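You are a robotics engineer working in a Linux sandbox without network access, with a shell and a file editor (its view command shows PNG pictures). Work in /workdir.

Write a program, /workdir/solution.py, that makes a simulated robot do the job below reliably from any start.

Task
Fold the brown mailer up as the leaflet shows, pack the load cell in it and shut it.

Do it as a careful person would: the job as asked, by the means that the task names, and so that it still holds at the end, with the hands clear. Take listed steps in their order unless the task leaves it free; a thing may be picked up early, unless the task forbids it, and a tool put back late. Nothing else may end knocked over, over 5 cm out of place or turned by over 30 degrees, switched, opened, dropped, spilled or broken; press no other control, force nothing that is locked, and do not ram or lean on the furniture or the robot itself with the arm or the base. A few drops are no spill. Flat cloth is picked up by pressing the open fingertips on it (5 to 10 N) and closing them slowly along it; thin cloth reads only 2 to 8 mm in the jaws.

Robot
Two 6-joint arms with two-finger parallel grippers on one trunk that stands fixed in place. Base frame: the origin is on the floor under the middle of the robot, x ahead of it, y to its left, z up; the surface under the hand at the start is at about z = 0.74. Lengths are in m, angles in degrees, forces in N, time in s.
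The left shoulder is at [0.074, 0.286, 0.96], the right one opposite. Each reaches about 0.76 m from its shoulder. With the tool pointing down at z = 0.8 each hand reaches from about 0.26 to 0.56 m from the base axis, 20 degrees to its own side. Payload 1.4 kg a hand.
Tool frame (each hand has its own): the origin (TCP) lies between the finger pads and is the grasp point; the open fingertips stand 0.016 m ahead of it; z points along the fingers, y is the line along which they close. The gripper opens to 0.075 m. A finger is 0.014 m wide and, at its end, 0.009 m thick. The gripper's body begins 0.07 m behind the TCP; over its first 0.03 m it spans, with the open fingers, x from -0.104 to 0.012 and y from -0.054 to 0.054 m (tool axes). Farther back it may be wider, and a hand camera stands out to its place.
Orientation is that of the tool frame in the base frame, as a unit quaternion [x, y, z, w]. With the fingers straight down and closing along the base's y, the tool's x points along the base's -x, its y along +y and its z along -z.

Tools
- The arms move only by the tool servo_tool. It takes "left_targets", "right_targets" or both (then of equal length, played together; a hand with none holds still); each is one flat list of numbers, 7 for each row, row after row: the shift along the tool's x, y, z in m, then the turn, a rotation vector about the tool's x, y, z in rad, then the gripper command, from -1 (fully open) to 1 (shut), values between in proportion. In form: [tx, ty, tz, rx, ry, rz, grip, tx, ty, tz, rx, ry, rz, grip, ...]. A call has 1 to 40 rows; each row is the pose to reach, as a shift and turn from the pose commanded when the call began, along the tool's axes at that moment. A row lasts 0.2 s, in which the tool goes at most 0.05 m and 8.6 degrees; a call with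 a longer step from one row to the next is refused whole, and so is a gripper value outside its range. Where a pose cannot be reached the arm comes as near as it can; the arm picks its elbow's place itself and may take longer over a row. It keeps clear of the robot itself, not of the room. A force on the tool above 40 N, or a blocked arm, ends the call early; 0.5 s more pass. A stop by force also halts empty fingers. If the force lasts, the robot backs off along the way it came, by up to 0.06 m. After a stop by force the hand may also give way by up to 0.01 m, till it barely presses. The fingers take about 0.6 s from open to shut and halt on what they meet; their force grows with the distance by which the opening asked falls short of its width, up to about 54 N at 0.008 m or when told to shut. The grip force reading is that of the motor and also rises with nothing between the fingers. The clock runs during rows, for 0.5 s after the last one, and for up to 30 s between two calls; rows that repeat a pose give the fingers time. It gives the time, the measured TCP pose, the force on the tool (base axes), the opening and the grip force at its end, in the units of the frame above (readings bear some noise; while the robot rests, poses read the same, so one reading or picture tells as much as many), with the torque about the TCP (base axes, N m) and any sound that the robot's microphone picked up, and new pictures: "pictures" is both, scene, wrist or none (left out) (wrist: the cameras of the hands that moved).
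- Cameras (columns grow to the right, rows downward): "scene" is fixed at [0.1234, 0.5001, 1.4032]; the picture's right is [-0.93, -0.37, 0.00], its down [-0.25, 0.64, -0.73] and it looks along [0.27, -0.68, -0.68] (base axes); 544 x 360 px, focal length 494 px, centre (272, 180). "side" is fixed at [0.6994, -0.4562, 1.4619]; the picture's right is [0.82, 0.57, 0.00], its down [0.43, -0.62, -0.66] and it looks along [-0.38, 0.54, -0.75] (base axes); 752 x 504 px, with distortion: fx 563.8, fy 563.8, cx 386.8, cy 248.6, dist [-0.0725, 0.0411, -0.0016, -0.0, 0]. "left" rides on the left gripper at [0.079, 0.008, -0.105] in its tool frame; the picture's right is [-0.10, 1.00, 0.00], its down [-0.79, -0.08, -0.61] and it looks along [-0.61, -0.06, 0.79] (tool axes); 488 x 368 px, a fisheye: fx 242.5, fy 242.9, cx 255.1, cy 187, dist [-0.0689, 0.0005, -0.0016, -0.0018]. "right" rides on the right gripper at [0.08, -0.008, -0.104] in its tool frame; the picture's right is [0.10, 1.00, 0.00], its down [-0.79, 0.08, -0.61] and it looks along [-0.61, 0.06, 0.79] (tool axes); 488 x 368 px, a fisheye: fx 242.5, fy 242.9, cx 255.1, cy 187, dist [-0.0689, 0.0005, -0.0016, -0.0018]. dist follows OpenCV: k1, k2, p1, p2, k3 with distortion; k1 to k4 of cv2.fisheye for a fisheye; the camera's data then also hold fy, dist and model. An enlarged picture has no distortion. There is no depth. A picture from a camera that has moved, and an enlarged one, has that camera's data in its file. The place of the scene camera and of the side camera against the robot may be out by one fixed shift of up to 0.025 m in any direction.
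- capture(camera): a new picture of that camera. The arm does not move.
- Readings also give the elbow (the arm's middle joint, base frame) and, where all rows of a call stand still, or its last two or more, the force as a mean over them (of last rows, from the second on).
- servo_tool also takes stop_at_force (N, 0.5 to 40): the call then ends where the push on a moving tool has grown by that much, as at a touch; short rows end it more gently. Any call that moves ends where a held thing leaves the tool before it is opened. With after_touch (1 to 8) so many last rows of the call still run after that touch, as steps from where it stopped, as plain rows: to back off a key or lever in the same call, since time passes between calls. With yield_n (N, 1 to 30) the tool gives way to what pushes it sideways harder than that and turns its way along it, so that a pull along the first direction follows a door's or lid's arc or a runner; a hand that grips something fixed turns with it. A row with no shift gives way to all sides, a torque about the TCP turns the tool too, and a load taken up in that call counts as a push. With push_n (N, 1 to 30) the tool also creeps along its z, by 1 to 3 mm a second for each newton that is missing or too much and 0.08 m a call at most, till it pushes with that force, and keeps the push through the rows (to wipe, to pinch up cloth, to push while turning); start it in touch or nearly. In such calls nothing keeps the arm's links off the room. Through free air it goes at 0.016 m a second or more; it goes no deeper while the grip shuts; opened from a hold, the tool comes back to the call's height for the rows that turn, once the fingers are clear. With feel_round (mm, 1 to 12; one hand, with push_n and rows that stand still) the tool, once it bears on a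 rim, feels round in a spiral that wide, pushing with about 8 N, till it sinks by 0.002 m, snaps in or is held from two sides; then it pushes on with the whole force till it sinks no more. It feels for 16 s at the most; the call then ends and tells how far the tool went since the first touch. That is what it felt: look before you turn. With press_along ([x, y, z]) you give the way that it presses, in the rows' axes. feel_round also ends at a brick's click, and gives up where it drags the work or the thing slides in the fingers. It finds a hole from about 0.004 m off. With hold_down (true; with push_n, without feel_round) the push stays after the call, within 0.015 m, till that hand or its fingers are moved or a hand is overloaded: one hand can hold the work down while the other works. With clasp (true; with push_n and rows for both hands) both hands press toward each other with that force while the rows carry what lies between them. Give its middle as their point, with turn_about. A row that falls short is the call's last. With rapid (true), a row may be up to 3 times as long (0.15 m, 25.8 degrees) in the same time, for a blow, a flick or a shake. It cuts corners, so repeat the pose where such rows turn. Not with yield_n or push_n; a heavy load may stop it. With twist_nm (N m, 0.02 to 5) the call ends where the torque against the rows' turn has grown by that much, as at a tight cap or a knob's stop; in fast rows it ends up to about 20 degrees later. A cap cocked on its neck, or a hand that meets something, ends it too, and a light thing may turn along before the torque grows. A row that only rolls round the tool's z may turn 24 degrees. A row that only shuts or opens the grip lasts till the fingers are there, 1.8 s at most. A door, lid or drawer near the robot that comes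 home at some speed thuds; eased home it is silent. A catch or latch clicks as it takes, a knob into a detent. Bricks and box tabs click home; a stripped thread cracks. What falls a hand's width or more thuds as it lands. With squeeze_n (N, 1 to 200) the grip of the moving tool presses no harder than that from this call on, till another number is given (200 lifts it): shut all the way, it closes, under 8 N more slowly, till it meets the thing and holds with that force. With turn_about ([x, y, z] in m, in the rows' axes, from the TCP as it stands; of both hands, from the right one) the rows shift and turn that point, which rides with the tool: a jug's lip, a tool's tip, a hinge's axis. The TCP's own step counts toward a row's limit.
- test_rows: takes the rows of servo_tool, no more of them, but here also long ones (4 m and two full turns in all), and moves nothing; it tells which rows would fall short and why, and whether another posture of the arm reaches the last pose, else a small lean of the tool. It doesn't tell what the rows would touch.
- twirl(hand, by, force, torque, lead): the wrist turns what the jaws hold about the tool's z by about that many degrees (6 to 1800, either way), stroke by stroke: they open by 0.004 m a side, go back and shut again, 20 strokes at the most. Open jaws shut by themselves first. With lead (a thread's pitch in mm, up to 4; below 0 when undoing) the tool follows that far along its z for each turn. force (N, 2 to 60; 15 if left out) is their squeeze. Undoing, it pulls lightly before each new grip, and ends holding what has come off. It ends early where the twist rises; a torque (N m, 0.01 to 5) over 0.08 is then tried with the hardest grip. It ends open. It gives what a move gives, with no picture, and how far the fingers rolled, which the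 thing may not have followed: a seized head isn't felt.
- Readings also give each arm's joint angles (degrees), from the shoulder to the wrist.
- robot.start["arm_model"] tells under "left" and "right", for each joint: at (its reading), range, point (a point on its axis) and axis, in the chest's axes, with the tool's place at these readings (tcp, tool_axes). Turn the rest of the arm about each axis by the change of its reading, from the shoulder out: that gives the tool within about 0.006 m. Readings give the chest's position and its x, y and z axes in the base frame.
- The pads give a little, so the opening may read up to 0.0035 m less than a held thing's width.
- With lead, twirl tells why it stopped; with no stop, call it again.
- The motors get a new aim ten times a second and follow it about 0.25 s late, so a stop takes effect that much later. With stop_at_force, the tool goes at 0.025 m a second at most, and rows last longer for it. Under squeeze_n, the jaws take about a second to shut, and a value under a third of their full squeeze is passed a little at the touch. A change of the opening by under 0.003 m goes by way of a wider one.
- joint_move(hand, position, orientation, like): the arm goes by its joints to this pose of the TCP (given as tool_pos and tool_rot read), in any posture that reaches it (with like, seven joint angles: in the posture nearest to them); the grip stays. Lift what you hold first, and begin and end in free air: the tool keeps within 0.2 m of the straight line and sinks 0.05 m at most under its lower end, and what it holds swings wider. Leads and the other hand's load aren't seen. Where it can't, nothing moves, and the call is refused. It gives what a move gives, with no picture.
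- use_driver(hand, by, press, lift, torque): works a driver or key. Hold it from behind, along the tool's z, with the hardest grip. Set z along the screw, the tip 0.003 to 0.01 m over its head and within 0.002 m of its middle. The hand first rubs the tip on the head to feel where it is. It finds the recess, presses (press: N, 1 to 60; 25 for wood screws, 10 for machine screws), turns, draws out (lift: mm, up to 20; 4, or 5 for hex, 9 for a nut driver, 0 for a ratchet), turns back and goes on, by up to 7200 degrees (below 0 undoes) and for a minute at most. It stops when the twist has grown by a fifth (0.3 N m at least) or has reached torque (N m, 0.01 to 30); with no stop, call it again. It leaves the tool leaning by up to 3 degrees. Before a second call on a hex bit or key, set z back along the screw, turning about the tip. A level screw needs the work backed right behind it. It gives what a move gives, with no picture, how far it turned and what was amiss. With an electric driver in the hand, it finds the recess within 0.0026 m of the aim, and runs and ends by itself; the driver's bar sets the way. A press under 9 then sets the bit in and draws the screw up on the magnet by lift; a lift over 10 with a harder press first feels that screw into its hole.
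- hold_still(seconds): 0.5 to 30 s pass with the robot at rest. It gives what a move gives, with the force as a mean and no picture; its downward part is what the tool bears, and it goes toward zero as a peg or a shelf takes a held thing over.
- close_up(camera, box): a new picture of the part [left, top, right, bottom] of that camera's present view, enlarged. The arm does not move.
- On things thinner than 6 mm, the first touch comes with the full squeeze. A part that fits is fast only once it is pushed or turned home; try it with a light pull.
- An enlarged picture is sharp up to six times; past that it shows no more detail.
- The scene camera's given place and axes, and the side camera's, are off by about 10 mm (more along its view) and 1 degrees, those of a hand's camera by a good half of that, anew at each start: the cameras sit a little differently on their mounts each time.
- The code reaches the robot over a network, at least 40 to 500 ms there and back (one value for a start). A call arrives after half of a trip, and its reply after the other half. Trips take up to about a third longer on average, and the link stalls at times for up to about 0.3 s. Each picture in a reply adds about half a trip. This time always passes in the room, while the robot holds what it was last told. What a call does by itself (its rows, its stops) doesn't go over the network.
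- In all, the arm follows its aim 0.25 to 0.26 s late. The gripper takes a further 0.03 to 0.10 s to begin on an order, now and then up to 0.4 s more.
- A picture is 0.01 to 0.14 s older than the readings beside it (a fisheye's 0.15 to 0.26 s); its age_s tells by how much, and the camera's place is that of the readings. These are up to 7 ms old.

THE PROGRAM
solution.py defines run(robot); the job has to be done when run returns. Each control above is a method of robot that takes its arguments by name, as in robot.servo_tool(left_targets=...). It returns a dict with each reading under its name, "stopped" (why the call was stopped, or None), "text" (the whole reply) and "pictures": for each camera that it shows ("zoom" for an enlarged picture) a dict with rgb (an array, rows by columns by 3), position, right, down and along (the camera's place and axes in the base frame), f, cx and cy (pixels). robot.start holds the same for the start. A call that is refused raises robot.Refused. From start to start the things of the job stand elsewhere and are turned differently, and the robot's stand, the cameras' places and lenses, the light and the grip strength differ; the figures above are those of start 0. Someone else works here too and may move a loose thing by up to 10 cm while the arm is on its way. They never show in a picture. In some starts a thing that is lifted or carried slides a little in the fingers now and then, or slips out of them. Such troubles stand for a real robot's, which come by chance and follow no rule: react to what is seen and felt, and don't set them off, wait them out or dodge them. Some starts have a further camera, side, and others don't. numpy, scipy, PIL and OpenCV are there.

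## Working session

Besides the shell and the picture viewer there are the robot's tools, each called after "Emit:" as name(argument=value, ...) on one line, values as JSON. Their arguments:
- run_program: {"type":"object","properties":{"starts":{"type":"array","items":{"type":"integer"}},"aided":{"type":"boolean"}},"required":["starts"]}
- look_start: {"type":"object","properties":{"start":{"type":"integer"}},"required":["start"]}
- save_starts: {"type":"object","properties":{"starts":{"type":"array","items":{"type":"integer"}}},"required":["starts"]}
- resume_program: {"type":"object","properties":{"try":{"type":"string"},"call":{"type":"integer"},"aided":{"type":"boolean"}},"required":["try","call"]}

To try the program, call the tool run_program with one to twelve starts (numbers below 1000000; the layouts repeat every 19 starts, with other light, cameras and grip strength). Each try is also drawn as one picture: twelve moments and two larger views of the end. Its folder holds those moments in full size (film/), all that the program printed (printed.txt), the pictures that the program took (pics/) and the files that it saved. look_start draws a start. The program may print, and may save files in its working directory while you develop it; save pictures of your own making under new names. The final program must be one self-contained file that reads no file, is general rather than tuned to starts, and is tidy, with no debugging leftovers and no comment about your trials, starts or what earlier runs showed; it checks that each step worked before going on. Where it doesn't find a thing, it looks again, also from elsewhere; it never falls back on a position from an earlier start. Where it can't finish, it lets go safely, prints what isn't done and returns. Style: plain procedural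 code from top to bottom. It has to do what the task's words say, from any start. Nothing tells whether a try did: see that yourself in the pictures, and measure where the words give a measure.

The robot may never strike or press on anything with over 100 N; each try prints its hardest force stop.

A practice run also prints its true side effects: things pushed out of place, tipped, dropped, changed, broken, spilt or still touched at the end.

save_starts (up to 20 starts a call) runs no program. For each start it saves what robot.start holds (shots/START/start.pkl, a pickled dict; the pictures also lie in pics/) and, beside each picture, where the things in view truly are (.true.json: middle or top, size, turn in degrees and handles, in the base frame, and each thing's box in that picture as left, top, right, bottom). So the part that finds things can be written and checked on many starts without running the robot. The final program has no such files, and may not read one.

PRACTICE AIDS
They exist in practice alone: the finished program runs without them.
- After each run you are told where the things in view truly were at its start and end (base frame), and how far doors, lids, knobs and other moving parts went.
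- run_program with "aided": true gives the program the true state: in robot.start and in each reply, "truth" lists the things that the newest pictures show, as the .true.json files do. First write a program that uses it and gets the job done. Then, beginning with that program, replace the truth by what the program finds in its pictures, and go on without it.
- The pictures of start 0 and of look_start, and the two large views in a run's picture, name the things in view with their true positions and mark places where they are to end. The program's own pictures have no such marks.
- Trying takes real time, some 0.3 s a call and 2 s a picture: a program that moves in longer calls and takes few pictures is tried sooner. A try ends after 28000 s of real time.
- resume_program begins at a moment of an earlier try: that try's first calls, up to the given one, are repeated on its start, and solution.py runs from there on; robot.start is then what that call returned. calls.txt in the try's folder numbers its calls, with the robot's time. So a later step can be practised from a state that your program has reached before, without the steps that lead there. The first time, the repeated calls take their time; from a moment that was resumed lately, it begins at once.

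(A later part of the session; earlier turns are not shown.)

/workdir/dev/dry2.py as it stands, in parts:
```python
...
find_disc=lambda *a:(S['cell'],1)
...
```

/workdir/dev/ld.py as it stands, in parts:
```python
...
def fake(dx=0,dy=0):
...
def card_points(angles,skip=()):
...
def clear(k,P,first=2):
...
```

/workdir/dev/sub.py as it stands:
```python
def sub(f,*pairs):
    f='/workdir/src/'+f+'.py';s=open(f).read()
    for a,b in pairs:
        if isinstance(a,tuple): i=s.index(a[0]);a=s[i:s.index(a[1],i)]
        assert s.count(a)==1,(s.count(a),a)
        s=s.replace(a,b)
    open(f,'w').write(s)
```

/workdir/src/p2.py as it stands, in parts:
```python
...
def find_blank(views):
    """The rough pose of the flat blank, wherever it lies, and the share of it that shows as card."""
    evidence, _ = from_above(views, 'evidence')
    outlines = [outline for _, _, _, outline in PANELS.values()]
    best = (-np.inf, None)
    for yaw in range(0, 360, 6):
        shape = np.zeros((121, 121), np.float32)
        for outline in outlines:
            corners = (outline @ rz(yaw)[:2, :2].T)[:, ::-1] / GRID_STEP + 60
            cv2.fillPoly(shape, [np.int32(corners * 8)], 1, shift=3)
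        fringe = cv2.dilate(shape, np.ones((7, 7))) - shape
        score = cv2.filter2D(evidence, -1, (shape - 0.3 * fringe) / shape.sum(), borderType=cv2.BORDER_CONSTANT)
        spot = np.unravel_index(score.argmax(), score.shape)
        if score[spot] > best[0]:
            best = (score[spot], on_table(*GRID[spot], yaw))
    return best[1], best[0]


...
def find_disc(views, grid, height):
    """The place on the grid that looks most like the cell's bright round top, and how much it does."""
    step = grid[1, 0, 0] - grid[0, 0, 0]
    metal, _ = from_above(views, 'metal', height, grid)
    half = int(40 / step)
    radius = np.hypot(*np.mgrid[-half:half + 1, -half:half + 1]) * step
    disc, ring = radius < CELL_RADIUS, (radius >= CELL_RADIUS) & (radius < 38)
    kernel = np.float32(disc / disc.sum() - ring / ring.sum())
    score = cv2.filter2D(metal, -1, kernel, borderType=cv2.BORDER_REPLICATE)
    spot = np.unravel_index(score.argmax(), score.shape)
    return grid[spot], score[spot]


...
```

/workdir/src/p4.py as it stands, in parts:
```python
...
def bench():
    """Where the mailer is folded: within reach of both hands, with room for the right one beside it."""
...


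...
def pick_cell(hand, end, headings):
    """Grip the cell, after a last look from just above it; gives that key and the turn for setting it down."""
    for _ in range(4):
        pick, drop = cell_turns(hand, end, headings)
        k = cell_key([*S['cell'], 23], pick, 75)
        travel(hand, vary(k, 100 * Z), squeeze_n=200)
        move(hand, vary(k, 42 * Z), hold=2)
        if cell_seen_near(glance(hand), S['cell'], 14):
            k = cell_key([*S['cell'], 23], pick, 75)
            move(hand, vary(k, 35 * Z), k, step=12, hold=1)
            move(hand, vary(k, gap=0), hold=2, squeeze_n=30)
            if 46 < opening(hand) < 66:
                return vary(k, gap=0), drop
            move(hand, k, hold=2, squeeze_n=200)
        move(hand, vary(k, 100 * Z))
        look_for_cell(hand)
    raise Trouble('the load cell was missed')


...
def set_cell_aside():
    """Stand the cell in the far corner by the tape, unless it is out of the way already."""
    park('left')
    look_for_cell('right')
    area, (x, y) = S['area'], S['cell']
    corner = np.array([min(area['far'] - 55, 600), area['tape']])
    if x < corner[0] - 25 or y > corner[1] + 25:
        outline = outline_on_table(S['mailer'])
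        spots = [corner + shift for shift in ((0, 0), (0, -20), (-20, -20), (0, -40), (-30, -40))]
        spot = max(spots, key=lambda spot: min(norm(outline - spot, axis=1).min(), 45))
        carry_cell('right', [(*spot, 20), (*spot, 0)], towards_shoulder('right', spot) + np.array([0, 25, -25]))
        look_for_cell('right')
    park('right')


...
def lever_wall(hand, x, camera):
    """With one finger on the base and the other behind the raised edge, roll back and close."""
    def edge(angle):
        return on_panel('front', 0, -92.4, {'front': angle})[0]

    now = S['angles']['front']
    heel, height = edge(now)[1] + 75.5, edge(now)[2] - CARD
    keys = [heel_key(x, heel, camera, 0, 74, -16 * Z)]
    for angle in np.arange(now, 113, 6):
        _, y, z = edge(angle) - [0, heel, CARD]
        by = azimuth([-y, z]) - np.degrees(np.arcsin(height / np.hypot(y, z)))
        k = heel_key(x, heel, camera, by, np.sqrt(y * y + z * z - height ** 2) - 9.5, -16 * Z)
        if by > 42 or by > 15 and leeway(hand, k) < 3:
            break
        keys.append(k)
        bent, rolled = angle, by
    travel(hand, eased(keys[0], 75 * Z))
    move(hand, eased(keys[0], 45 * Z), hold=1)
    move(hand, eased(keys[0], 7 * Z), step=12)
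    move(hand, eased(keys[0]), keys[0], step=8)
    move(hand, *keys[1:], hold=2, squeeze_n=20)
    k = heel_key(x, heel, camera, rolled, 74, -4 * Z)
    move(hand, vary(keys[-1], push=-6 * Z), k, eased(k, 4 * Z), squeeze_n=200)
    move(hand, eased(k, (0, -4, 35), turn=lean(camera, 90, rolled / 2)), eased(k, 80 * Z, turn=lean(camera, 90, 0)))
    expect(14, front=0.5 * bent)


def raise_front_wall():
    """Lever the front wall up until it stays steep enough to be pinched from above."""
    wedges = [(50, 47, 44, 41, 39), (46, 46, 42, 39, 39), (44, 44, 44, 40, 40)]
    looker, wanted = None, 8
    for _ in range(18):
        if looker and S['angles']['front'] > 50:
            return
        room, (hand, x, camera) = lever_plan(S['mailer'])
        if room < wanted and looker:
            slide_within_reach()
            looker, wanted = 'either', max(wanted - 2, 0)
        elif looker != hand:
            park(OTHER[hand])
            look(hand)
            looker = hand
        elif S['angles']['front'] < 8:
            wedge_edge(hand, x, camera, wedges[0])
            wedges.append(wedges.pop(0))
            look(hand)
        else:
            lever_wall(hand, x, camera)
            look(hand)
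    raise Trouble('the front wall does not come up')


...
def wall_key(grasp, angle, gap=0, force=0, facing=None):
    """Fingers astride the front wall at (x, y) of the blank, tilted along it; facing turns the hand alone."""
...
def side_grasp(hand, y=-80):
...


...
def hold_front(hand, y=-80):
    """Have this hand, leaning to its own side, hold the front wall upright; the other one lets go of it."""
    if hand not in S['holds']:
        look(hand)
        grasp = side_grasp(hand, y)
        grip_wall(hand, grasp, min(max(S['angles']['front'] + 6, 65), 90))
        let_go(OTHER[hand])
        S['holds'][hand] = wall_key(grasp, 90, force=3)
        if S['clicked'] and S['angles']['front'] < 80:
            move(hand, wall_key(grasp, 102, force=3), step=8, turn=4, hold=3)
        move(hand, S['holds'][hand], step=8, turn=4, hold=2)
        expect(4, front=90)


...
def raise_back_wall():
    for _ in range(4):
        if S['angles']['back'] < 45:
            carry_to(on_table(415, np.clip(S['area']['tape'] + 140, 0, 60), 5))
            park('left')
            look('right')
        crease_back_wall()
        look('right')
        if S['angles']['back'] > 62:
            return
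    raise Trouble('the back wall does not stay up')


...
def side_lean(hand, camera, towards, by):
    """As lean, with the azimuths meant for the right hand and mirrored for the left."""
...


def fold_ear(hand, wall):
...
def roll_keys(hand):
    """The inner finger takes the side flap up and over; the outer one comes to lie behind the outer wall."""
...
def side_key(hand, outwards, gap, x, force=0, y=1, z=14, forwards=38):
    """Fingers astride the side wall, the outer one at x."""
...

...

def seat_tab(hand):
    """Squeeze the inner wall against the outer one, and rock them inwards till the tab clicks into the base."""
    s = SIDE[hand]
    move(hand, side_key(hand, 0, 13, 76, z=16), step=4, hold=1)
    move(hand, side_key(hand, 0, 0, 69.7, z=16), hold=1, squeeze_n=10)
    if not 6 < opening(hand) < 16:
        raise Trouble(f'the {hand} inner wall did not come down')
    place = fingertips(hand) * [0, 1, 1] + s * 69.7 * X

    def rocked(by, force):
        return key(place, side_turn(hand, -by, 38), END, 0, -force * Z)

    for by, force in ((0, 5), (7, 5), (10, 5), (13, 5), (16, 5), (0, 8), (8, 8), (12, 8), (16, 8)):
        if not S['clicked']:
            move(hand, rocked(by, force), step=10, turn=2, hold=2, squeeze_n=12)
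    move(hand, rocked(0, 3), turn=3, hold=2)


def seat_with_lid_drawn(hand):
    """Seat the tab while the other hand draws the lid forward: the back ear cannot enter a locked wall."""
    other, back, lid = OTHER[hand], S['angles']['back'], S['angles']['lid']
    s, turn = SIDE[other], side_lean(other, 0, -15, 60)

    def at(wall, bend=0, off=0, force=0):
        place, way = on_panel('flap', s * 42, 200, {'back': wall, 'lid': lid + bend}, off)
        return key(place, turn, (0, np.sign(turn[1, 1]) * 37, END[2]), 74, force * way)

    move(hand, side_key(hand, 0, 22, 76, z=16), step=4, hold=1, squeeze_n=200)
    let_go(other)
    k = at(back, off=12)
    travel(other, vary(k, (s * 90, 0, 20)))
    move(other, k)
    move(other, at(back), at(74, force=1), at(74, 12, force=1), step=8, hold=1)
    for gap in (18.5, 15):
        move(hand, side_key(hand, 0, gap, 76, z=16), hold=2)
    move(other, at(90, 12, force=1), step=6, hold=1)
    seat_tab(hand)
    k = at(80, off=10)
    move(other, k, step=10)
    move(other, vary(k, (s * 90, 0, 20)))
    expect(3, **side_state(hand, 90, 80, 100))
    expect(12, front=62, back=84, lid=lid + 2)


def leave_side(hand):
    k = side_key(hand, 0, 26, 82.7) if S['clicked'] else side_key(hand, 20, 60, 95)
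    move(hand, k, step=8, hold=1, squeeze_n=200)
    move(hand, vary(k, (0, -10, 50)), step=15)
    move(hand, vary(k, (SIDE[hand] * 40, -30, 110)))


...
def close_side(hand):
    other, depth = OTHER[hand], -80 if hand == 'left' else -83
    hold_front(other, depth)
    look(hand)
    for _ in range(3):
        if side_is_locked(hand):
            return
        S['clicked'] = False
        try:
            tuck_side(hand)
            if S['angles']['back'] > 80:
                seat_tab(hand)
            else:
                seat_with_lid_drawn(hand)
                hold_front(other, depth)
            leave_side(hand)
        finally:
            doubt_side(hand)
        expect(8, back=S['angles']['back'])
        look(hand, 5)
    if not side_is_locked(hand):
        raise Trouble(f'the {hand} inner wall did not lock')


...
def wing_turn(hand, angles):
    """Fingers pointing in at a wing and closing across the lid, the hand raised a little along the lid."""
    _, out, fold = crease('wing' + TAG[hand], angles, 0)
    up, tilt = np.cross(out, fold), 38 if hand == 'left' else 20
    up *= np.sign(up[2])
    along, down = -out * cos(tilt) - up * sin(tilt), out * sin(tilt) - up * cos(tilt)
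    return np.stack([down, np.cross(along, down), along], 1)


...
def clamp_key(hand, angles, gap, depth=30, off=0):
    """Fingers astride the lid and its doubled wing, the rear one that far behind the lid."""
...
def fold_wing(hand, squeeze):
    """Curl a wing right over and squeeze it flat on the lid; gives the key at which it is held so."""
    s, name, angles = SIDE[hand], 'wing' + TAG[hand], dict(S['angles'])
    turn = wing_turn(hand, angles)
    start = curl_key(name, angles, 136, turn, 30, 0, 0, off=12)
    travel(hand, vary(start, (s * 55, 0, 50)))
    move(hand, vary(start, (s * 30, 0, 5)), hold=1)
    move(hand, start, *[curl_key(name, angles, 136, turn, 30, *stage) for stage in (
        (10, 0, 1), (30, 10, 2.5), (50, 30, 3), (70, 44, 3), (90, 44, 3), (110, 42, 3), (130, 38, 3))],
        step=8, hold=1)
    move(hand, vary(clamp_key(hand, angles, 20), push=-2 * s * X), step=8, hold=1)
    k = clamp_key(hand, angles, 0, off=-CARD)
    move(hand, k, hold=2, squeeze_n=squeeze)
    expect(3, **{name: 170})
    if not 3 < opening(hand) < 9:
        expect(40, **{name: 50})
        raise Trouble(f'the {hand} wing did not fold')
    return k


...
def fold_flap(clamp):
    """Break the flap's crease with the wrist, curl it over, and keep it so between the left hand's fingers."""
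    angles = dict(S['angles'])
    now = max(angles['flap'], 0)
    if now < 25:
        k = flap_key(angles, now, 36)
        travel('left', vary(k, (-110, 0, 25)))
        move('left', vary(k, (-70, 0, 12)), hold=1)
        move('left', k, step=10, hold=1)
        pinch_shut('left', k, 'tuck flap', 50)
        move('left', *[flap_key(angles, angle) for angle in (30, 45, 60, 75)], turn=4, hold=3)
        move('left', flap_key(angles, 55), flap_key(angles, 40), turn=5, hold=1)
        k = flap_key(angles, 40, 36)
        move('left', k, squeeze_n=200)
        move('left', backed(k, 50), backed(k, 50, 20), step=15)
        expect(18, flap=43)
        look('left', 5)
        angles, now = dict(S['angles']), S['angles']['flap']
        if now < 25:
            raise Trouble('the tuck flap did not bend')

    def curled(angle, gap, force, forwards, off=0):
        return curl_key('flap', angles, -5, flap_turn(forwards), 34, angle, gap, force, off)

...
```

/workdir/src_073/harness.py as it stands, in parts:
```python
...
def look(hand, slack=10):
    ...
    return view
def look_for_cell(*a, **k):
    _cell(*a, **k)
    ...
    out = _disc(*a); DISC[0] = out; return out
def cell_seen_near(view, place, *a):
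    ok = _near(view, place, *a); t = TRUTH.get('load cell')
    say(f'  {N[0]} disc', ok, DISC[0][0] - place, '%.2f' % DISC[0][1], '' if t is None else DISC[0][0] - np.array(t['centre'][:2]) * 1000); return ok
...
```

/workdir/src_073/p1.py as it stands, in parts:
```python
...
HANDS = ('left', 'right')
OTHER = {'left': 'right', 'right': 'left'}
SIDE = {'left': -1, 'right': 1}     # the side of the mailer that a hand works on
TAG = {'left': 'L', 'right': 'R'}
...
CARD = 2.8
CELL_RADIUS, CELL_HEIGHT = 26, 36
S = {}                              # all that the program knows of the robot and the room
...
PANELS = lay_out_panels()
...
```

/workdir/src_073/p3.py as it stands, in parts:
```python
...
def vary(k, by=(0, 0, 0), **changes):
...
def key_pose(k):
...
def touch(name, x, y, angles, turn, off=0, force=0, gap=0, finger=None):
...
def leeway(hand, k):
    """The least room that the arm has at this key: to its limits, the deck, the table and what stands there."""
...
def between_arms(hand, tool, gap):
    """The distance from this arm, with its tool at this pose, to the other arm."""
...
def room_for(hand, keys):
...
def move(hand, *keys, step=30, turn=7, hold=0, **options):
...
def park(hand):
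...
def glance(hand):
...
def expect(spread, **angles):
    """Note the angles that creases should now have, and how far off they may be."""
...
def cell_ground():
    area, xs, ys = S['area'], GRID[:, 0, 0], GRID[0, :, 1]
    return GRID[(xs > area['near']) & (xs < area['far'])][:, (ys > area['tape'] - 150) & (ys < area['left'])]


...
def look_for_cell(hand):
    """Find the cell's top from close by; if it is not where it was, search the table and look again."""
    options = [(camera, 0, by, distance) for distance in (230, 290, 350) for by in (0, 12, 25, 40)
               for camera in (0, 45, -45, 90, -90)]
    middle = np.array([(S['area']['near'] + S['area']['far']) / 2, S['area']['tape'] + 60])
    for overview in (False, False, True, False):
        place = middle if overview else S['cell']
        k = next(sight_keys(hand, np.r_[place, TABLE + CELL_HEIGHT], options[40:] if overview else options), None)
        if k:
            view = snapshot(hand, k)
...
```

```bash
cd /workdir && python3 - <<'E'
exec(open('dev/sub.py').read())
sub('p3',
(("def cell_seen_near","def look_for_cell"),'''def cell_seen_near(view, place, within, floor=0, least=0.5):
    """Whether this view shows the cell's top so near to a place; a clear view brings the cell's place up to date."""
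    reach = within + 42
    grid = place + np.mgrid[-reach:reach + 1, -reach:reach + 1].transpose(1, 2, 0)
    spot, score = find_disc([view], grid, floor + CELL_HEIGHT)
    found = score > least and norm(spot - place) < within
    if found and score > 0.55:
        S['cell'] = spot
    return found


'''),
("for camera in (0, 45, -45, 90, -90)]","for camera in (45, -45, 0, 90, -90)]"))
sub('p2',
("    spot = np.unravel_index(score.argmax(), score.shape)\n    return grid[spot], score[spot]",
 "    grid, score = grid[half:-half, half:-half], score[half:-half, half:-half]\n    spot = np.unravel_index(score.argmax(), score.shape)\n    return grid[spot], score[spot]"),
("    score = cv2.filter2D(metal, -1, kernel, borderType=cv2.BORDER_REPLICATE)","    score = cv2.filter2D(metal, -1, kernel)"))
sub('p3',("GRID[(xs > area['near']) & (xs < area['far'])][:, (ys > area['tape'] - 150) & (ys < area['left'])]",
 "GRID[(xs > area['near'] - 30) & (xs < area['far'] + 20)][:, (ys > area['tape'] - 190) & (ys < area['left'] + 30)]"))
sub('p4',
("cell_seen_near(glance(hand), S['cell'], 14)","cell_seen_near(glance(hand), S['cell'], 14, least=0.35)"),
("min(area['far'] - 55, 600)","min(area['far'] - 70, 600)"),
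("    move(hand, *keys[1:], hold=2, squeeze_n=20)","    move(hand, *keys[1:], turn=2.5, hold=2, squeeze_n=20)"),
("if looker and S['angles']['front'] > 50:","if looker and S['angles']['front'] > 42:"),
("""    if hand not in S['holds']:
        look(hand)
""","""    if hand not in S['holds']:
        if not S['holds']:
            park(OTHER[hand])
        look(hand)
"""),
(("def seat_with_lid_drawn","def leave_side"),""),
("""            if S['angles']['back'] > 80:
                seat_tab(hand)
            else:
                seat_with_lid_drawn(hand)
                hold_front(other, depth)
""","""            seat_tab(hand)
"""),
("    other, depth = OTHER[hand], -80 if hand == 'left' else -83\n    hold_front(other, depth)\n","    hold_front(OTHER[hand], -80 if hand == 'left' else -83)\n"),
("if S['angles']['back'] > 62:","if S['angles']['back'] > 84:"),
("38 if hand == 'left' else 20","38 if hand == 'left' else 16"),
("    k = clamp_key(hand, angles, 0, off=-CARD)\n    move(hand, k, hold=2, squeeze_n=squeeze)",
 "    k = clamp_key(hand, angles, 0, 15, -CARD)\n    move(hand, clamp_key(hand, angles, 12, 15), k, step=6, hold=2, squeeze_n=squeeze)"),
("    if now < 25:\n        k = flap_key","    if now < 15:\n        k = flap_key"),
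("        expect(18, flap=43)","        expect(14, flap=25)"),
("        if now < 25:\n            raise","        if now < 10:\n            raise"),
)
E
cat dev/dry2.py | head -80; cat dryall.sh
```

```text
import sys,time,traceback
for f in 'p1 p2 p3 p4'.split(): exec(compile(open(f'/workdir/src/{f}.py').read(),f,'exec'))
np.set_printoptions(suppress=True,linewidth=200,precision=0)
L={0:(294,-34,-102,368,-214,0,0),1:(427,62,29,379,-207,100,50),2:(384,-75,-61,345,-251,50,0),3:(433,135,-142,408,-113,50,100),4:(444,128,168,586,2,100,100),5:(508,215,-124,585,-58,150,200),6:(283,232,-118,393,-57,0,150),7:(331,88,-96,330,-127,0,150),8:(351,118,-61,596,8,100,100),9:(247,26,-53,415,-170,0,0),10:(400,43,-73,547,-141,50,100),11:(316,95,161,406,-132,0,50),12:(390,60,-1,379,-176,100,50),13:(402,144,158,577,-107,100,150),14:(245,207,-67,437,-1,0,200),15:(331,99,-65,564,11,50,150),16:(356,103,-56,463,-94,50,100),17:(491,187,132,590,-86,100,200),18:(419,126,-120,665,-32,150,150)}
def arm_balls(h,T):
    q=inverse(h,T)[0];R=rz(SIDE[h]*q[0]);p=shoulder(h)+R@[20,0,0];P=[]
    for a,link in zip(q[1:4],LINKS): R=R@ry(a);p=p+R@link;P.append(p)
    return np.array([*np.linspace(P[0],P[1],7),P[2]+R@[-65,0,0],P[2]+R@[-50,0,-45]])
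def dense(T,gap):
    c=hand_corners(T,gap);return ((c[:,:,None]+c[:,None])/2)[:,np.triu_indices(8)[0],np.triu_indices(8)[1]].reshape(-1,3)
class Fake:
    class Refused(Exception): pass
    def __init__(s,lay):
        s.T={h:pose([280,-SIDE[h]*200,970],lean(180,0,0)) for h in HANDS};s.g={h:75 for h in HANDS};s.lay=lay;s.worst={};s.n=0;s.rows=0
    def r(s):
        r={'stopped':None,'clock':0,'pictures':{h:None for h in HANDS}}
        for h in HANDS:
            r[h+'_tool_pos']=s.T[h][:3,3]/1000;r[h+'_tool_rot']=Rotation.from_matrix(s.T[h][:3,:3]).as_quat();r[h+'_opening']=s.g[h]/1000
            if s.g[h]<.1:
                st=s.stack();r[h+'_opening']=(52 if 'carry_cell' in st else 9 if 'seat_tab' in st else 5 if 'fold_wing' in st else 2)/1000
        if 'seat_tab' in s.stack(): r['heard']='click'
        return r
    def stack(s): return [f.name for f in traceback.extract_stack() if f.filename in('p3','p4') and f.name not in('play','move','move_both','attempt','<lambda>')]
    def rec(s,n,v,h):
        if v<s.worst.get(n,(1e9,))[0]: s.worst[n]=(v,h[0]+':'+'/'.join(s.stack()[-3:])+':'+str([f.lineno for f in traceback.extract_stack() if f.filename=='p4'][-1:]))
    def servo_tool(s,**k):
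        rows={h:np.reshape(k[h+'_targets'],(-1,7)) for h in HANDS if h+'_targets' in k};A=dict(s.T);dx,dy=s.lay[5:];s.n+=1
        for i in range(len(list(rows.values())[0])):
            s.rows+=1
            for h,R in rows.items():
                T=A[h]@pose(R[i,:3]*1000,spin(np.degrees(R[i,3:6])));D=inv(s.T[h])@T
                assert norm(D[:3,3])<49.9 and norm(spin_of(D[:3,:3]))<8.55,(D,s.stack())
                same=np.allclose(T,s.T[h]);s.T[h]=T;s.g[h]=37.5*(1-R[i,6])
                if same: continue
                P=dense(T,s.g[h]);B=arm_balls(h,T);o=OTHER[h];OB=arm_balls(o,s.T[o])
                s.rec('reach',inverse(h,T)[1],h)
                s.rec('deck',min(box_distance(P,*DECK),box_distance(B,*DECK)-42),h)
                neck=np.array([[385+dx,-477+dy,822],[415+dx,-337+dy,748]]),np.array([[30,30,83],[24,24,8]])
                s.rec('neck',min(box_distance(P,*neck),box_distance(B,*neck)-42),h)
                s.rec('leaflet',(620+dx+.3*(P[:,2]-740)-P[:,0]).min(),h)
                s.rec('hands',min(box_distance(apply(inv(s.T[o]),P),*hand_boxes(s.g[o])),box_distance(apply(inv(T),dense(s.T[o],s.g[o])),*hand_boxes(s.g[h])),box_distance(apply(inv(s.T[o]),B),*hand_boxes(75))-42,box_distance(apply(inv(T),OB),*hand_boxes(75))-42,norm(B[:,None]-OB,axis=2).min()-84),h)
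                st=s.stack()
                if 'carry_cell' not in st and 'cell' in S: s.rec('cell',box_distance(P,np.array([[*S['cell'],758]]),np.array([[26,26,18]])) if 'shut_lid' not in st and 'square_front' not in st else 99,h)
                if (st[-1]=='travel' or st[-1]=='carry_cell' and T[2,3]>790) and S['mailer'] is not None:
                    C=place_points(placed_panels(S['mailer'],S['angles']),COARSE_RIM[0],COARSE_RIM[2]);s.rec('card',box_distance(apply(inv(T),C),*hand_boxes(s.g[h])),h)
        return s.r()
    def capture(s,**k): return s.r()
    def hold_still(s,**k): return s.r()
    def joint_move(s,hand,position,orientation): s.T[hand]=pose(np.array(position)*1000,Rotation.from_quat(orientation).as_matrix());return s.r()
make_view=lambda h,p:{'hand':h}
def rough_fit(v,f,a,*_):
    a=dict(a)
    if 30<a['front']<40: a['front']=36
    if a['back']==84: a['back']=88
    return a['outerL']+a['outerR'],f,a
fine_fit=lambda v,f,a,*_,**k:(f,a,1)
find_disc=lambda *a:(S['cell'],1)
find_blank=lambda v:(S['mailer'],1)
camera_pose=lambda v:np.eye(4)
solve_calibration=lambda s:(S['mailer'],S['offsets'],S['mounts'],0)
find_work_area=lambda v:S['area']
NOTES=[]
def spy(name,f):
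    g=globals()[name]
    def w(*a,**k):
        out=g(*a,**k);NOTES.append(f(a,out));return out
    globals()[name]=w
spy('slide_within_reach',lambda a,o:'slide');spy('wedge_edge',lambda a,o:f'wedge{a[0][0]}');spy('lever_wall',lambda a,o:'lev');spy('carry_cell',lambda a,o:'cell')
spy('grip_wall',lambda a,o:f'grip{a[0][0]}{a[1][2]}/{a[2]:.0f}' if abs(a[1][2])!=48 else '')
_cmd=command;NUD={}
def command(hand,k):
    T=_cmd(hand,k);a=norm(spin_of(T[:3,:3].T@forward(hand,joints_for(hand,k)[0])[:3,:3])) if joints_for(hand,k)[1]<=2 else 0
    if a>3:
        f=[f for f in traceback.extract_stack() if f.filename=='p4'][-1];n=f'{hand[0]}:{f.name}:{f.lineno}';NUD[n]=max(NUD.get(n,0),round(a))
    return T
def dry(i,lay):
    NUD.clear()
    R=Fake(lay);x,y,yaw,cx,cy,dx,dy=lay;S.clear();NOTES.clear();t0=time.time()
    S.update(robot=R,reply=R.r(),mailer=on_table(x,y,yaw),angles=dict.fromkeys(PANELS,0),unsure={},maybe=(),clicked=False,holds={},aim=dict(R.T),gap=dict(R.g),offsets={h:np.zeros(6) for h in HANDS},cell=np.array([cx,cy]),area=dict(near=160+dx,far=620+dx,left=222+dy,tape=-250+dy))
    S['mounts']={h:pose([79,0,-105]) for h in HANDS}
export OMP_NUM_THREADS=1 OPENBLAS_NUM_THREADS=1
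(timeout 570 python3 dev/dry2.py 10 0 1 2 3 4 5 6 7 8 > /tmp/a.txt 2>&1 ) & timeout 570 python3 dev/dry2.py 9 11 12 13 14 15 16 17 18 >/tmp/b.txt 2>&1; wait; cat /tmp/a.txt /tmp/b.txt
```

```bash
cd /workdir && sed -i "s/    if a\['back'\]==84: a\['back'\]=88/    if a['back']==85: a['back']=92/" dev/dry2.py && cat > dev/t2.py <<'E'
exec(open('/workdir/dev/ld.py').read())
fake()
KEYS=[]
def move(hand,*keys,**o): KEYS.extend(keys)
travel=lambda hand,k,*a,**o: KEYS.append(k)
for back in (65,85,92,100):
  for hand in HANDS:
    S['angles']=dict.fromkeys(PANELS,0);S['angles'].update(front=90,back=back);KEYS.clear();A=dict(S['angles'])
    fold_ear(hand,'back');P=card_points(A,skip=['backear'+TAG[hand]])
    print(back,hand,'back ear',[round(clear(k,P,0)) for k in KEYS],round(room_for(hand,KEYS)))
    KEYS.clear();fold_ear(hand,'front');P=card_points(A,skip=['frontear'+TAG[hand]])
    print('      front ear',min(round(clear(k,P,0)) for k in KEYS))
  P=card_points({'back':back},skip=[n for n in PANELS if n not in('back','lid','flap','wingL','wingR')])
  print('  carry',[[round(clear(wall_key(g,a,44),P,0)) for a in (78,88,98,108)] for g in ((22,-66,0,1),(31,-80,48,-1))])
  A={'back':back,'front':90};P=card_points(A,skip=[n for n in PANELS if n not in('back','lid','flap','wingL','wingR')])
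  print('  side',[round(clear(k,P,0)) for k in roll_keys('left')+[side_key('left', 28, 46, 76, 2, -3, 13, 32), side_key('left', 15, 42, 76, 2, -1, 13, 35),side_key('left', 5, 38, 76, 1),side_key('left', -16, 9, 76, 1)]])
E
python3 dev/t2.py; export OMP_NUM_THREADS=1 OPENBLAS_NUM_THREADS=1; (timeout 500 python3 dev/dry2.py 10 0 > /tmp/a.txt 2>&1 &) ; timeout 500 python3 dev/dry2.py 5 3; sleep 5; cat /tmp/a.txt
```

```text
65 left back ear [44, 33, 18, 14, 14, 18, 24, 23, 22, 19, 15, 9, 9, 19, 23, 45, 62] 29
      front ear 0
65 right back ear [44, 33, 18, 14, 14, 18, 24, 23, 22, 19, 15, 9, 9, 19, 23, 45, 62] 22
      front ear 0
  carry [[68, 62, 57, 37], [73, 66, 53, 36]]
  side [91, 82, 75, 67, 53, 37, 25, 18, 15, 33, 40, 41, 36]
85 left back ear [48, 33, 21, 13, 15, 9, 1, 0, 3, 3, -2, -9, -9, 3, 0, 32, 40] 36
      front ear 0
85 right back ear [48, 33, 21, 13, 15, 9, 1, 0, 3, 3, -2, -9, -9, 3, 0, 32, 40] 31
      front ear 0
  carry [[65, 45, 26, 5], [59, 43, 23, -5]]
  side [89, 70, 50, 36, 19, 8, 0, -2, -2, 2, 4, 9, 3]
92 left back ear [51, 32, 23, 13, 13, 9, -3, -7, -3, -4, -10, -11, -11, -4, -7, 30, 35] 34
      front ear -7
92 right back ear [51, 32, 23, 13, 13, 9, -3, -7, -3, -4, -10, -11, -11, -4, -7, 30, 35] 34
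      front ear -7
  carry [[51, 33, 12, -6], [48, 33, 2, -12]]
  side [88, 65, 43, 25, 11, -3, -5, -6, -5, -4, -4, -2, -9]
100 left back ear [55, 32, 23, 12, 11, 10, -5, -7, -10, -10, -11, -11, -11, -10, -7, 28, 32] 30
      front ear -12
100 right back ear [55, 32, 23, 12, 11, 10, -5, -7, -10, -10, -11, -11, -11, -10, -7, 28, 32] 30
      front ear -12
  carry [[35, 14, -4, -19], [34, 8, -12, -12]]
  side [85, 60, 36, 13, -3, -6, -6, -7, -9, -11, -12, -11, -12]
5 [415. 210. -89.] 282 calls 2091 rows 41s wedgel lev lev lev gripl0/55 gripr0/61 gripl0/93 cell
     neck=9(r:set_cell_aside/park/travel:[98]) card=-5(r:pack_cell/carry_cell:[77]) l:fold_ear:410~6 l:lift_side:464~8 l:fold_wings:685~8 l:fold_wings:686~4 l:fold_wings:694~8 l:fold_wing:634~6 l:fold_wing:635~4 l:leave_wing:653~6 l:leave_wing:654~8 l:fold_flap:714~6
3 [415. 110. -89.] 284 calls 2173 rows 44s cell wedgel lev lev gripl0/81 gripr0/61 gripl-25/83 cell
     deck=6(l:carry_to:[291]) card=-9(r:pack_cell/carry_cell:[77]) l:fold_flap:714~6
10 [415. 110. -89.] 284 calls 2087 rows 43s cell wedgel lev lev gripl0/64 gripr0/62 gripl0/94 cell
     card=-9(r:pack_cell/carry_cell:[77]) l:fold_flap:714~6
```

```bash
cd /workdir && cat > dev/t2.py <<'E'
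exec(open('/workdir/dev/ld.py').read())
fake()
def setup(hand,dy,back):
    fake(0,dy);S['area']['tape']=-250+dy;S['mailer']=bench();S['angles'].update(front=90,back=back)
    o=OTHER[hand];T=key_pose(wall_key(side_grasp(o),90));S['reply']={o+'_tool_pos':T[:3,3]/1000,o+'_tool_rot':Rotation.from_matrix(T[:3,:3]).as_quat(),o+'_opening':.002}
for angle in (0,10,28,46,64,82,100,119,137,155):
    res=[]
    cases=[]
    for hand,dy,back in (('left',0,92),('left',200,92),('right',0,92),('right',200,92)):
        setup(hand,dy,back);name='backear'+TAG[hand];A={**S['angles'],name:angle}
        cases.append((hand,dict(S),A,card_points(A,skip=[name,'outerL','outerR','topL','topR','innerL','innerR','base'])[::2],card_points(A,skip=[n for n in PANELS if n!=name])))
    for camera,towards,by in product(range(-90,61,30),range(-80,21,20),(45,55)):
        v=[]
        for hand,st,A,P,E in cases:
            S.update(st);name='backear'+TAG[hand]
            k=touch(name,SIDE[hand]*99,68,A,side_lean(hand,camera,towards,by),18*(angle==0),1.5)
            v.append((min(clear(k,P,0),20),leeway(hand,k),between_arms(hand,key_pose(k),0)-10,clear(k,E,2)+12))
        m=np.min(v,0);res.append((round(m.min()),camera,towards,by))
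    res.sort(reverse=True);print(angle,res[:9])
E
timeout 560 python3 dev/t2.py
```

```text
0 [(20, -60, 0, 45), (20, -60, -20, 55), (20, -90, 0, 45), (20, -90, -20, 55), (20, -90, -40, 55), (17, -30, 0, 55), (17, -30, 0, 45), (16, -60, 0, 55), (15, -60, -40, 55)]
10 [(14, -30, 0, 55), (14, -60, 0, 55), (14, -90, -60, 55), (13, -60, 0, 45), (13, -90, 0, 55), (13, -90, 0, 45), (12, 0, -60, 55), (12, -60, -20, 55), (12, -60, -20, 45)]
28 [(16, -60, 0, 55), (16, -90, 0, 55), (16, -90, 0, 45), (14, -60, 0, 45), (14, -60, -20, 55), (13, -90, -20, 55), (13, -90, -20, 45), (12, 0, -40, 55), (12, 0, -60, 55)]
46 [(19, -90, 0, 55), (18, -60, 0, 55), (16, -90, -20, 55), (15, -90, 0, 45), (15, -90, -20, 45), (13, -90, -40, 55), (12, 0, -40, 55), (12, 0, -40, 45), (12, 0, -60, 55)]
64 [(19, -90, -20, 55), (17, -90, 0, 55), (14, 0, -40, 45), (13, 0, -40, 55), (13, -90, -40, 55), (12, 0, -60, 45), (12, -90, -80, 55), (11, -90, -20, 45), (10, 0, -20, 45)]
82 [(15, 0, -40, 55), (15, -90, -20, 55), (14, 0, -40, 45), (13, 0, -60, 45), (13, -90, 0, 55), (12, -90, -80, 55), (8, -30, -60, 45), (7, 0, -20, 55), (6, 0, -60, 55)]
100 [(15, 0, -40, 45), (13, 0, -40, 55), (7, -90, -20, 55), (6, 0, -60, 45), (5, -30, -40, 55), (4, 0, -20, 55), (4, -90, 0, 55), (4, -90, -60, 55), (3, -90, -80, 55)]
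119 [(9, 0, -40, 45), (6, -90, -60, 55), (4, -30, -40, 55), (3, 0, -20, 55), (2, 0, -40, 55), (1, -60, -60, 55), (0, -90, -20, 55), (-1, 30, -40, 45), (-1, 0, -20, 45)]
137 [(10, 0, -40, 45), (4, 0, -40, 55), (3, -60, -60, 55), (2, 30, -40, 45), (2, -30, -40, 55), (1, -90, -80, 55), (0, -90, -60, 55), (-1, 0, -20, 55), (-4, 0, -60, 45)]
155 [(4, 0, -40, 45), (3, -30, -40, 55), (1, -90, -80, 55), (-1, 0, -40, 55), (-3, 30, -40, 55), (-3, -60, -60, 55), (-4, 30, -40, 45), (-5, 0, -60, 55), (-7, 0, -20, 55)]
```

```bash
cd /workdir && cat > dev/t2.py <<'E'
exec(open('/workdir/dev/ld.py').read())
def setup(hand,dy,back):
    fake(0,dy);S['area']['tape']=-250+dy;S['mailer']=bench();S['angles'].update(front=90,back=back)
    o=OTHER[hand];T=key_pose(wall_key(side_grasp(o),90));S['reply']={o+'_tool_pos':T[:3,3]/1000,o+'_tool_rot':Rotation.from_matrix(T[:3,:3]).as_quat(),o+'_opening':.002}
for c0,t0,b0,c1,t1,b1,a1 in ((0,-40,45,0,-40,45,50),(0,-25,50,0,-40,45,50),(0,-10,50,0,-40,45,50),(0,0,50,0,-40,45,70),(-10,-10,55,-5,-42,47,50),(0,-20,55,-5,-42,47,50),(-5,-30,55,-5,-42,47,50)):
    print(c0,t0,b0,c1,t1,b1,a1)
    for back in (80,94):
      V=[]
      for hand,dy in (('left',0),('left',200),('right',0),('right',200)):
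        setup(hand,dy,back);name='backear'+TAG[hand];v=[]
        for angle in (0,10,28,46,64,82,100,119,137,155):
            A={**S['angles'],name:angle};P=card_points(A,skip=[name,'outerL','outerR','topL','topR','innerL','innerR','base'])[::2];E=card_points(A,skip=[n for n in PANELS if n!=name])
            u=min(angle/a1,1);turn=side_lean(hand,c0+u*(c1-c0),t0+u*(t1-t0),b0+u*(b1-b0))
            k=touch(name,SIDE[hand]*99,68,A,turn,18*(angle==0),1.5)
            v.append((clear(k,P,0),leeway(hand,k),between_arms(hand,key_pose(k),0),clear(k,E,2 if angle else 0)))
        V.append(v)
      m=np.min(V,0).round().astype(int);print('  ',back,'card',m[:,0],'ear',m[:,3],'leeway',m[:,1].min(),'arms',m[:,2].min())
E
timeout 560 python3 dev/t2.py
```

```text
0 -40 45 0 -40 45 50
   80 card [-6 11 18 23 20 17 20 16 15  8] ear [4 1 0 0 1 2 4 6 7 8] leeway 42 arms 15
   94 card [-11   1   9   9  11  13  14   7  10   2] ear [9 0 0 1 2 2 3 4 5 6] leeway 37 arms 17
0 -25 50 0 -40 45 50
   80 card [-5 10 17 23 20 17 20 16 15  8] ear [8 0 0 0 1 2 4 6 7 8] leeway 20 arms 15
   94 card [-6 -3  7 10 11 13 14  7 10  2] ear [13  0  0  1  2  2  3  4  5  6] leeway 27 arms 17
0 -10 50 0 -40 45 50
   80 card [-4  2 15 22 20 17 20 16 15  8] ear [12  0  0  0  1  2  4  6  7  8] leeway 16 arms 15
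   94 card [-1 -7  2 11 11 13 14  7 10  2] ear [16  0  0  1  2  2  3  4  5  6] leeway 24 arms 17
0 0 50 0 -40 45 70
   80 card [-7 -5 10 20 20 17 20 16 15  8] ear [15  0  0  0  1  2  4  6  7  8] leeway 15 arms 15
   94 card [10 -5 -6  8  9 13 14  7 10  2] ear [18  1  2  2  2  2  3  4  5  6] leeway 17 arms 17
-10 -10 55 -5 -42 47 50
   80 card [-3 -1 15 23 21 18 18 13 13  6] ear [13  0  0  0  1  2  4  6  7  8] leeway 6 arms 15
   94 card [10 -2 -1 14 12 12 14  5  7  6] ear [15  0  0  1  2  3  3  4  5  6] leeway 15 arms 17
0 -20 55 -5 -42 47 50
   80 card [-4 10 17 23 21 18 18 13 13  6] ear [9 0 0 0 1 2 4 6 7 8] leeway 4 arms 15
   94 card [-7 -4  7 14 12 12 14  5  7  6] ear [13  0  0  1  2  3  3  4  5  6] leeway 11 arms 17
-5 -30 55 -5 -42 47 50
   80 card [-3 13 18 23 21 18 18 13 13  6] ear [7 0 0 0 1 2 4 6 7 8] leeway 6 arms 15
   94 card [-5 -1  8 14 12 12 14  5  7  6] ear [11  0  0  0  2  3  3  4  5  6] leeway 14 arms 17
```

```bash
cd /workdir && python3 - <<'E'
s=open('dev/t2.py').read()
s=s.replace("for c0,t0,b0,c1,t1,b1,a1 in ((0,-40,45,0,-40,45,50),(0,-25,50,0,-40,45,50),(0,-10,50,0,-40,45,50),(0,0,50,0,-40,45,70),(-10,-10,55,-5,-42,47,50),(0,-20,55,-5,-42,47,50),(-5,-30,55,-5,-42,47,50)):\n    print(c0,t0,b0,c1,t1,b1,a1)",
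"for ca,ta,by in (([10,46],[10,46],47),([28,64],[10,46],47),([28,64],[28,64],50),([10,46],[0,28],50),([20,55],[10,40],50)):\n    print(ca,ta,by)")
s=s.replace("u=min(angle/a1,1);turn=side_lean(hand,c0+u*(c1-c0),t0+u*(t1-t0),b0+u*(b1-b0))","turn=side_lean(hand,np.interp(angle,ca,[-70,-3]),np.interp(angle,ta,[0,-41]),by)")
s=s.replace("(0,10,28,46,64,82,100,119,137,155)","(0,10,19,28,37,46,55,64,82,119,155)")
open('dev/t2.py','w').write(s)
E
timeout 560 python3 dev/t2.py
```

```text
[10, 46] [10, 46] 47
   80 card [23 21  6 -4 11 23 23 21 18 14  7] ear [15  0  0  0  0  0  0  1  2  6  9] leeway 28 arms 15
   94 card [28 23 14 -5 -6 14 13 13 14  5  5] ear [17  1  1  1  1  0  1  2  3  4  6] leeway 27 arms 17
[28, 64] [10, 46] 47
   80 card [23 21 17 11 -2  9 22 21 18 14  7] ear [15  0  0  0  0  0  0  1  2  6  9] leeway 28 arms 15
   94 card [28 23 19 16 -4 -7  6 13 14  5  5] ear [17  1  1  1  1  1  1  2  3  4  6] leeway 28 arms 17
[28, 64] [28, 64] 50
   80 card [27 25 23 20  0 -1 19 21 18 12  3] ear [15  0  1  2  3  2  1  1  2  6  9] leeway 22 arms 17
   94 card [32 26 24 22  9 -7 -1 20 16  3  4] ear [17  1  3  4  4  4  3  2  3  5  6] leeway 18 arms 20
[10, 46] [0, 28] 50
   80 card [27 20 -1  5 18 24 23 21 18 12  3] ear [15  0  0  0  0  0  0  1  2  6  9] leeway 24 arms 17
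   94 card [32 23  6 -6  2 17 19 20 16  3  4] ear [17  0  0  0  0  0  1  2  3  5  6] leeway 21 arms 20
[20, 55] [10, 40] 50
   80 card [27 25 19 -1  4 21 23 21 18 12  3] ear [15  0  0  0  0  0  0  1  2  6  9] leeway 24 arms 17
   94 card [32 26 23  6 -6  5 19 20 16  3  4] ear [17  1  1  1  0  1  1  2  3  5  6] leeway 20 arms 20
```

```bash
cd /workdir && cat > dev/t2.py <<'E'
exec(open('/workdir/dev/ld.py').read())
fake();hand='right';name='backearR'
for camera,towards,by in ((0,-40,47),(10,-30,50),(20,-20,50),(30,-10,50),(30,-30,50),(0,-40,55),(45,0,50)):
  print(camera,towards,by)
  for x,y,off in ((99,68,18),(99,68,10),(102,62,12)):
    out=[]
    for back in (80,88,96):
        A={'front':90,'back':back};P=card_points(A,skip=[name,'outerL','outerR','topL','topR','innerL','innerR','base'])
        k=touch(name,x,y,A,side_lean(hand,camera,towards,by),off);E=card_points(A,skip=[n for n in PANELS if n!=name])
        out.append([round(clear(kk,P,0)) for kk in (vary(k,(30,0,8)),k,touch(name,x,y,{**A,name:10},k['turn']))]+[round(clear(k,E,0))])
    print('   ',x,y,off,*out,round(leeway(hand,k)))
E
timeout 560 python3 dev/t2.py
```

```text
0 -40 47
    99 68 18 [7, -5, 12, 4] [1, -7, 7, 7] [-2, -10, 0, 10] 44
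    99 68 10 [14, 1, 12, -2] [5, -6, 7, 0] [0, -9, 0, 3] 43
    102 62 12 [13, 0, 16, -3] [3, -5, 9, 0] [0, -10, 1, 3] 38
10 -30 50
    99 68 18 [15, -3, 14, 4] [9, -7, 9, 7] [7, -7, 2, 10] 35
    99 68 10 [20, 3, 14, -2] [12, -3, 9, 0] [9, -7, 2, 2] 34
    102 62 12 [21, 4, 18, -2] [11, -3, 12, 0] [9, -7, 4, 3] 28
20 -20 50
    99 68 18 [19, -3, 15, 5] [12, -6, 9, 8] [12, -7, 2, 10] 35
    99 68 10 [22, 4, 15, -1] [16, -2, 9, 1] [13, -7, 2, 3] 34
    102 62 12 [24, 5, 19, -1] [16, -2, 13, 1] [13, -7, 4, 3] 28
30 -10 50
    99 68 18 [21, -2, 15, 6] [16, -5, 9, 8] [17, -6, 2, 11] 35
    99 68 10 [24, 4, 15, 0] [20, -2, 9, 2] [16, -6, 2, 4] 34
    102 62 12 [26, 6, 19, 0] [20, -1, 12, 2] [17, -7, 4, 4] 28
30 -30 50
    99 68 18 [22, 6, 20, 1] [15, 0, 17, 3] [11, -6, 12, 6] 47
    99 68 10 [28, 10, 20, -3] [20, 6, 17, -2] [15, 0, 12, -1] 46
    102 62 12 [29, 14, 26, -5] [23, 8, 21, -2] [17, 1, 15, -1] 40
0 -40 55
    99 68 18 [18, -1, 17, 3] [11, -6, 12, 6] [7, -7, 6, 8] 23
    99 68 10 [23, 6, 17, -2] [15, 0, 12, -1] [10, -7, 6, 2] 22
    102 62 12 [24, 7, 21, -4] [15, -1, 15, -1] [10, -6, 7, 2] 16
45 0 50
    99 68 18 [25, 2, 16, 6] [24, -2, 11, 8] [21, -6, 5, 11] 21
    99 68 10 [29, 7, 16, 1] [25, 2, 11, 3] [23, -2, 5, 4] 22
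    102 62 12 [31, 10, 20, 0] [27, 4, 14, 2] [23, -2, 8, 4] 20
```

```bash
cd /workdir && cat > dev/t2.py <<'E'
exec(open('/workdir/dev/ld.py').read())
def setup(hand,dy,back):
    fake(0,dy);S['area']['tape']=-250+dy;S['mailer']=bench();S['angles'].update(front=90,back=back)
    o=OTHER[hand];T=key_pose(wall_key(side_grasp(o),90));S['reply']={o+'_tool_pos':T[:3,3]/1000,o+'_tool_rot':Rotation.from_matrix(T[:3,:3]).as_quat(),o+'_opening':.002}
for camera,towards,by in ((-20,-10,46),(-10,-15,46),(0,-10,46),(0,-20,46),(-20,-20,46),(10,-10,46),(20,0,46),(20,-10,46)):
      V=[]
      for hand,dy in (('left',0),('left',200),('right',0),('right',200)):
        setup(hand,dy,92);name='frontear'+TAG[hand];v=[]
        for angle in (0,10,46,82,100,119,137,155):
            A={**S['angles'],name:angle,'backear'+TAG[hand]:85};P=card_points(A,skip=[name,'outerL','outerR','topL','topR','innerL','innerR','base'])[::2];E=card_points(A,skip=[n for n in PANELS if n!=name])
            k=touch(name,SIDE[hand]*99,-63,A,side_lean(hand,camera,towards,by),12*(angle==0),1.5)
            v.append((clear(k,P,0),leeway(hand,k),between_arms(hand,key_pose(k),0),clear(k,E,2 if angle else 0)))
        V.append(v)
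      m=np.min(V,0).round().astype(int);print(camera,towards,by,'card',m[:,0],'ear',m[:,3],'leeway',m[:,1].min(),'arms',m[:,2].min())
E
timeout 560 python3 dev/t2.py
```

```text
-20 -10 46 card [31 25 17  4 -2 -7 -6 -4] ear [ 9 -1  0  1  2  2  2  0] leeway 24 arms 29
-10 -15 46 card [29 26 17  9  4  2  6 -3] ear [12  1  1  0  0 -1 -1 -2] leeway 25 arms 33
0 -10 46 card [25 25 19 10  4  6  7  0] ear [12  2  2  1  0  0 -1 -2] leeway 7 arms 35
0 -20 46 card [24 23 17  7  3  6  2 -3] ear [12  3  3  0 -1 -2 -3 -5] leeway 19 arms 30
-20 -20 46 card [31 25 15  8  4  5  4 -3] ear [11  0  1  0  0  0  0 -2] leeway 26 arms 26
10 -10 46 card [24 20 20  6  4  4  6 -1] ear [12  2  3  1  0 -1 -2 -4] leeway -24 arms 32
20 0 46 card [26 19 23 10  6  0  2  3] ear [11  1  3  2  0 -1 -2 -3] leeway -63 arms 32
20 -10 46 card [26 18 21  7  3  3  4 -2] ear [12  2  4  2 -1 -1 -3 -4] leeway -58 arms 32
```

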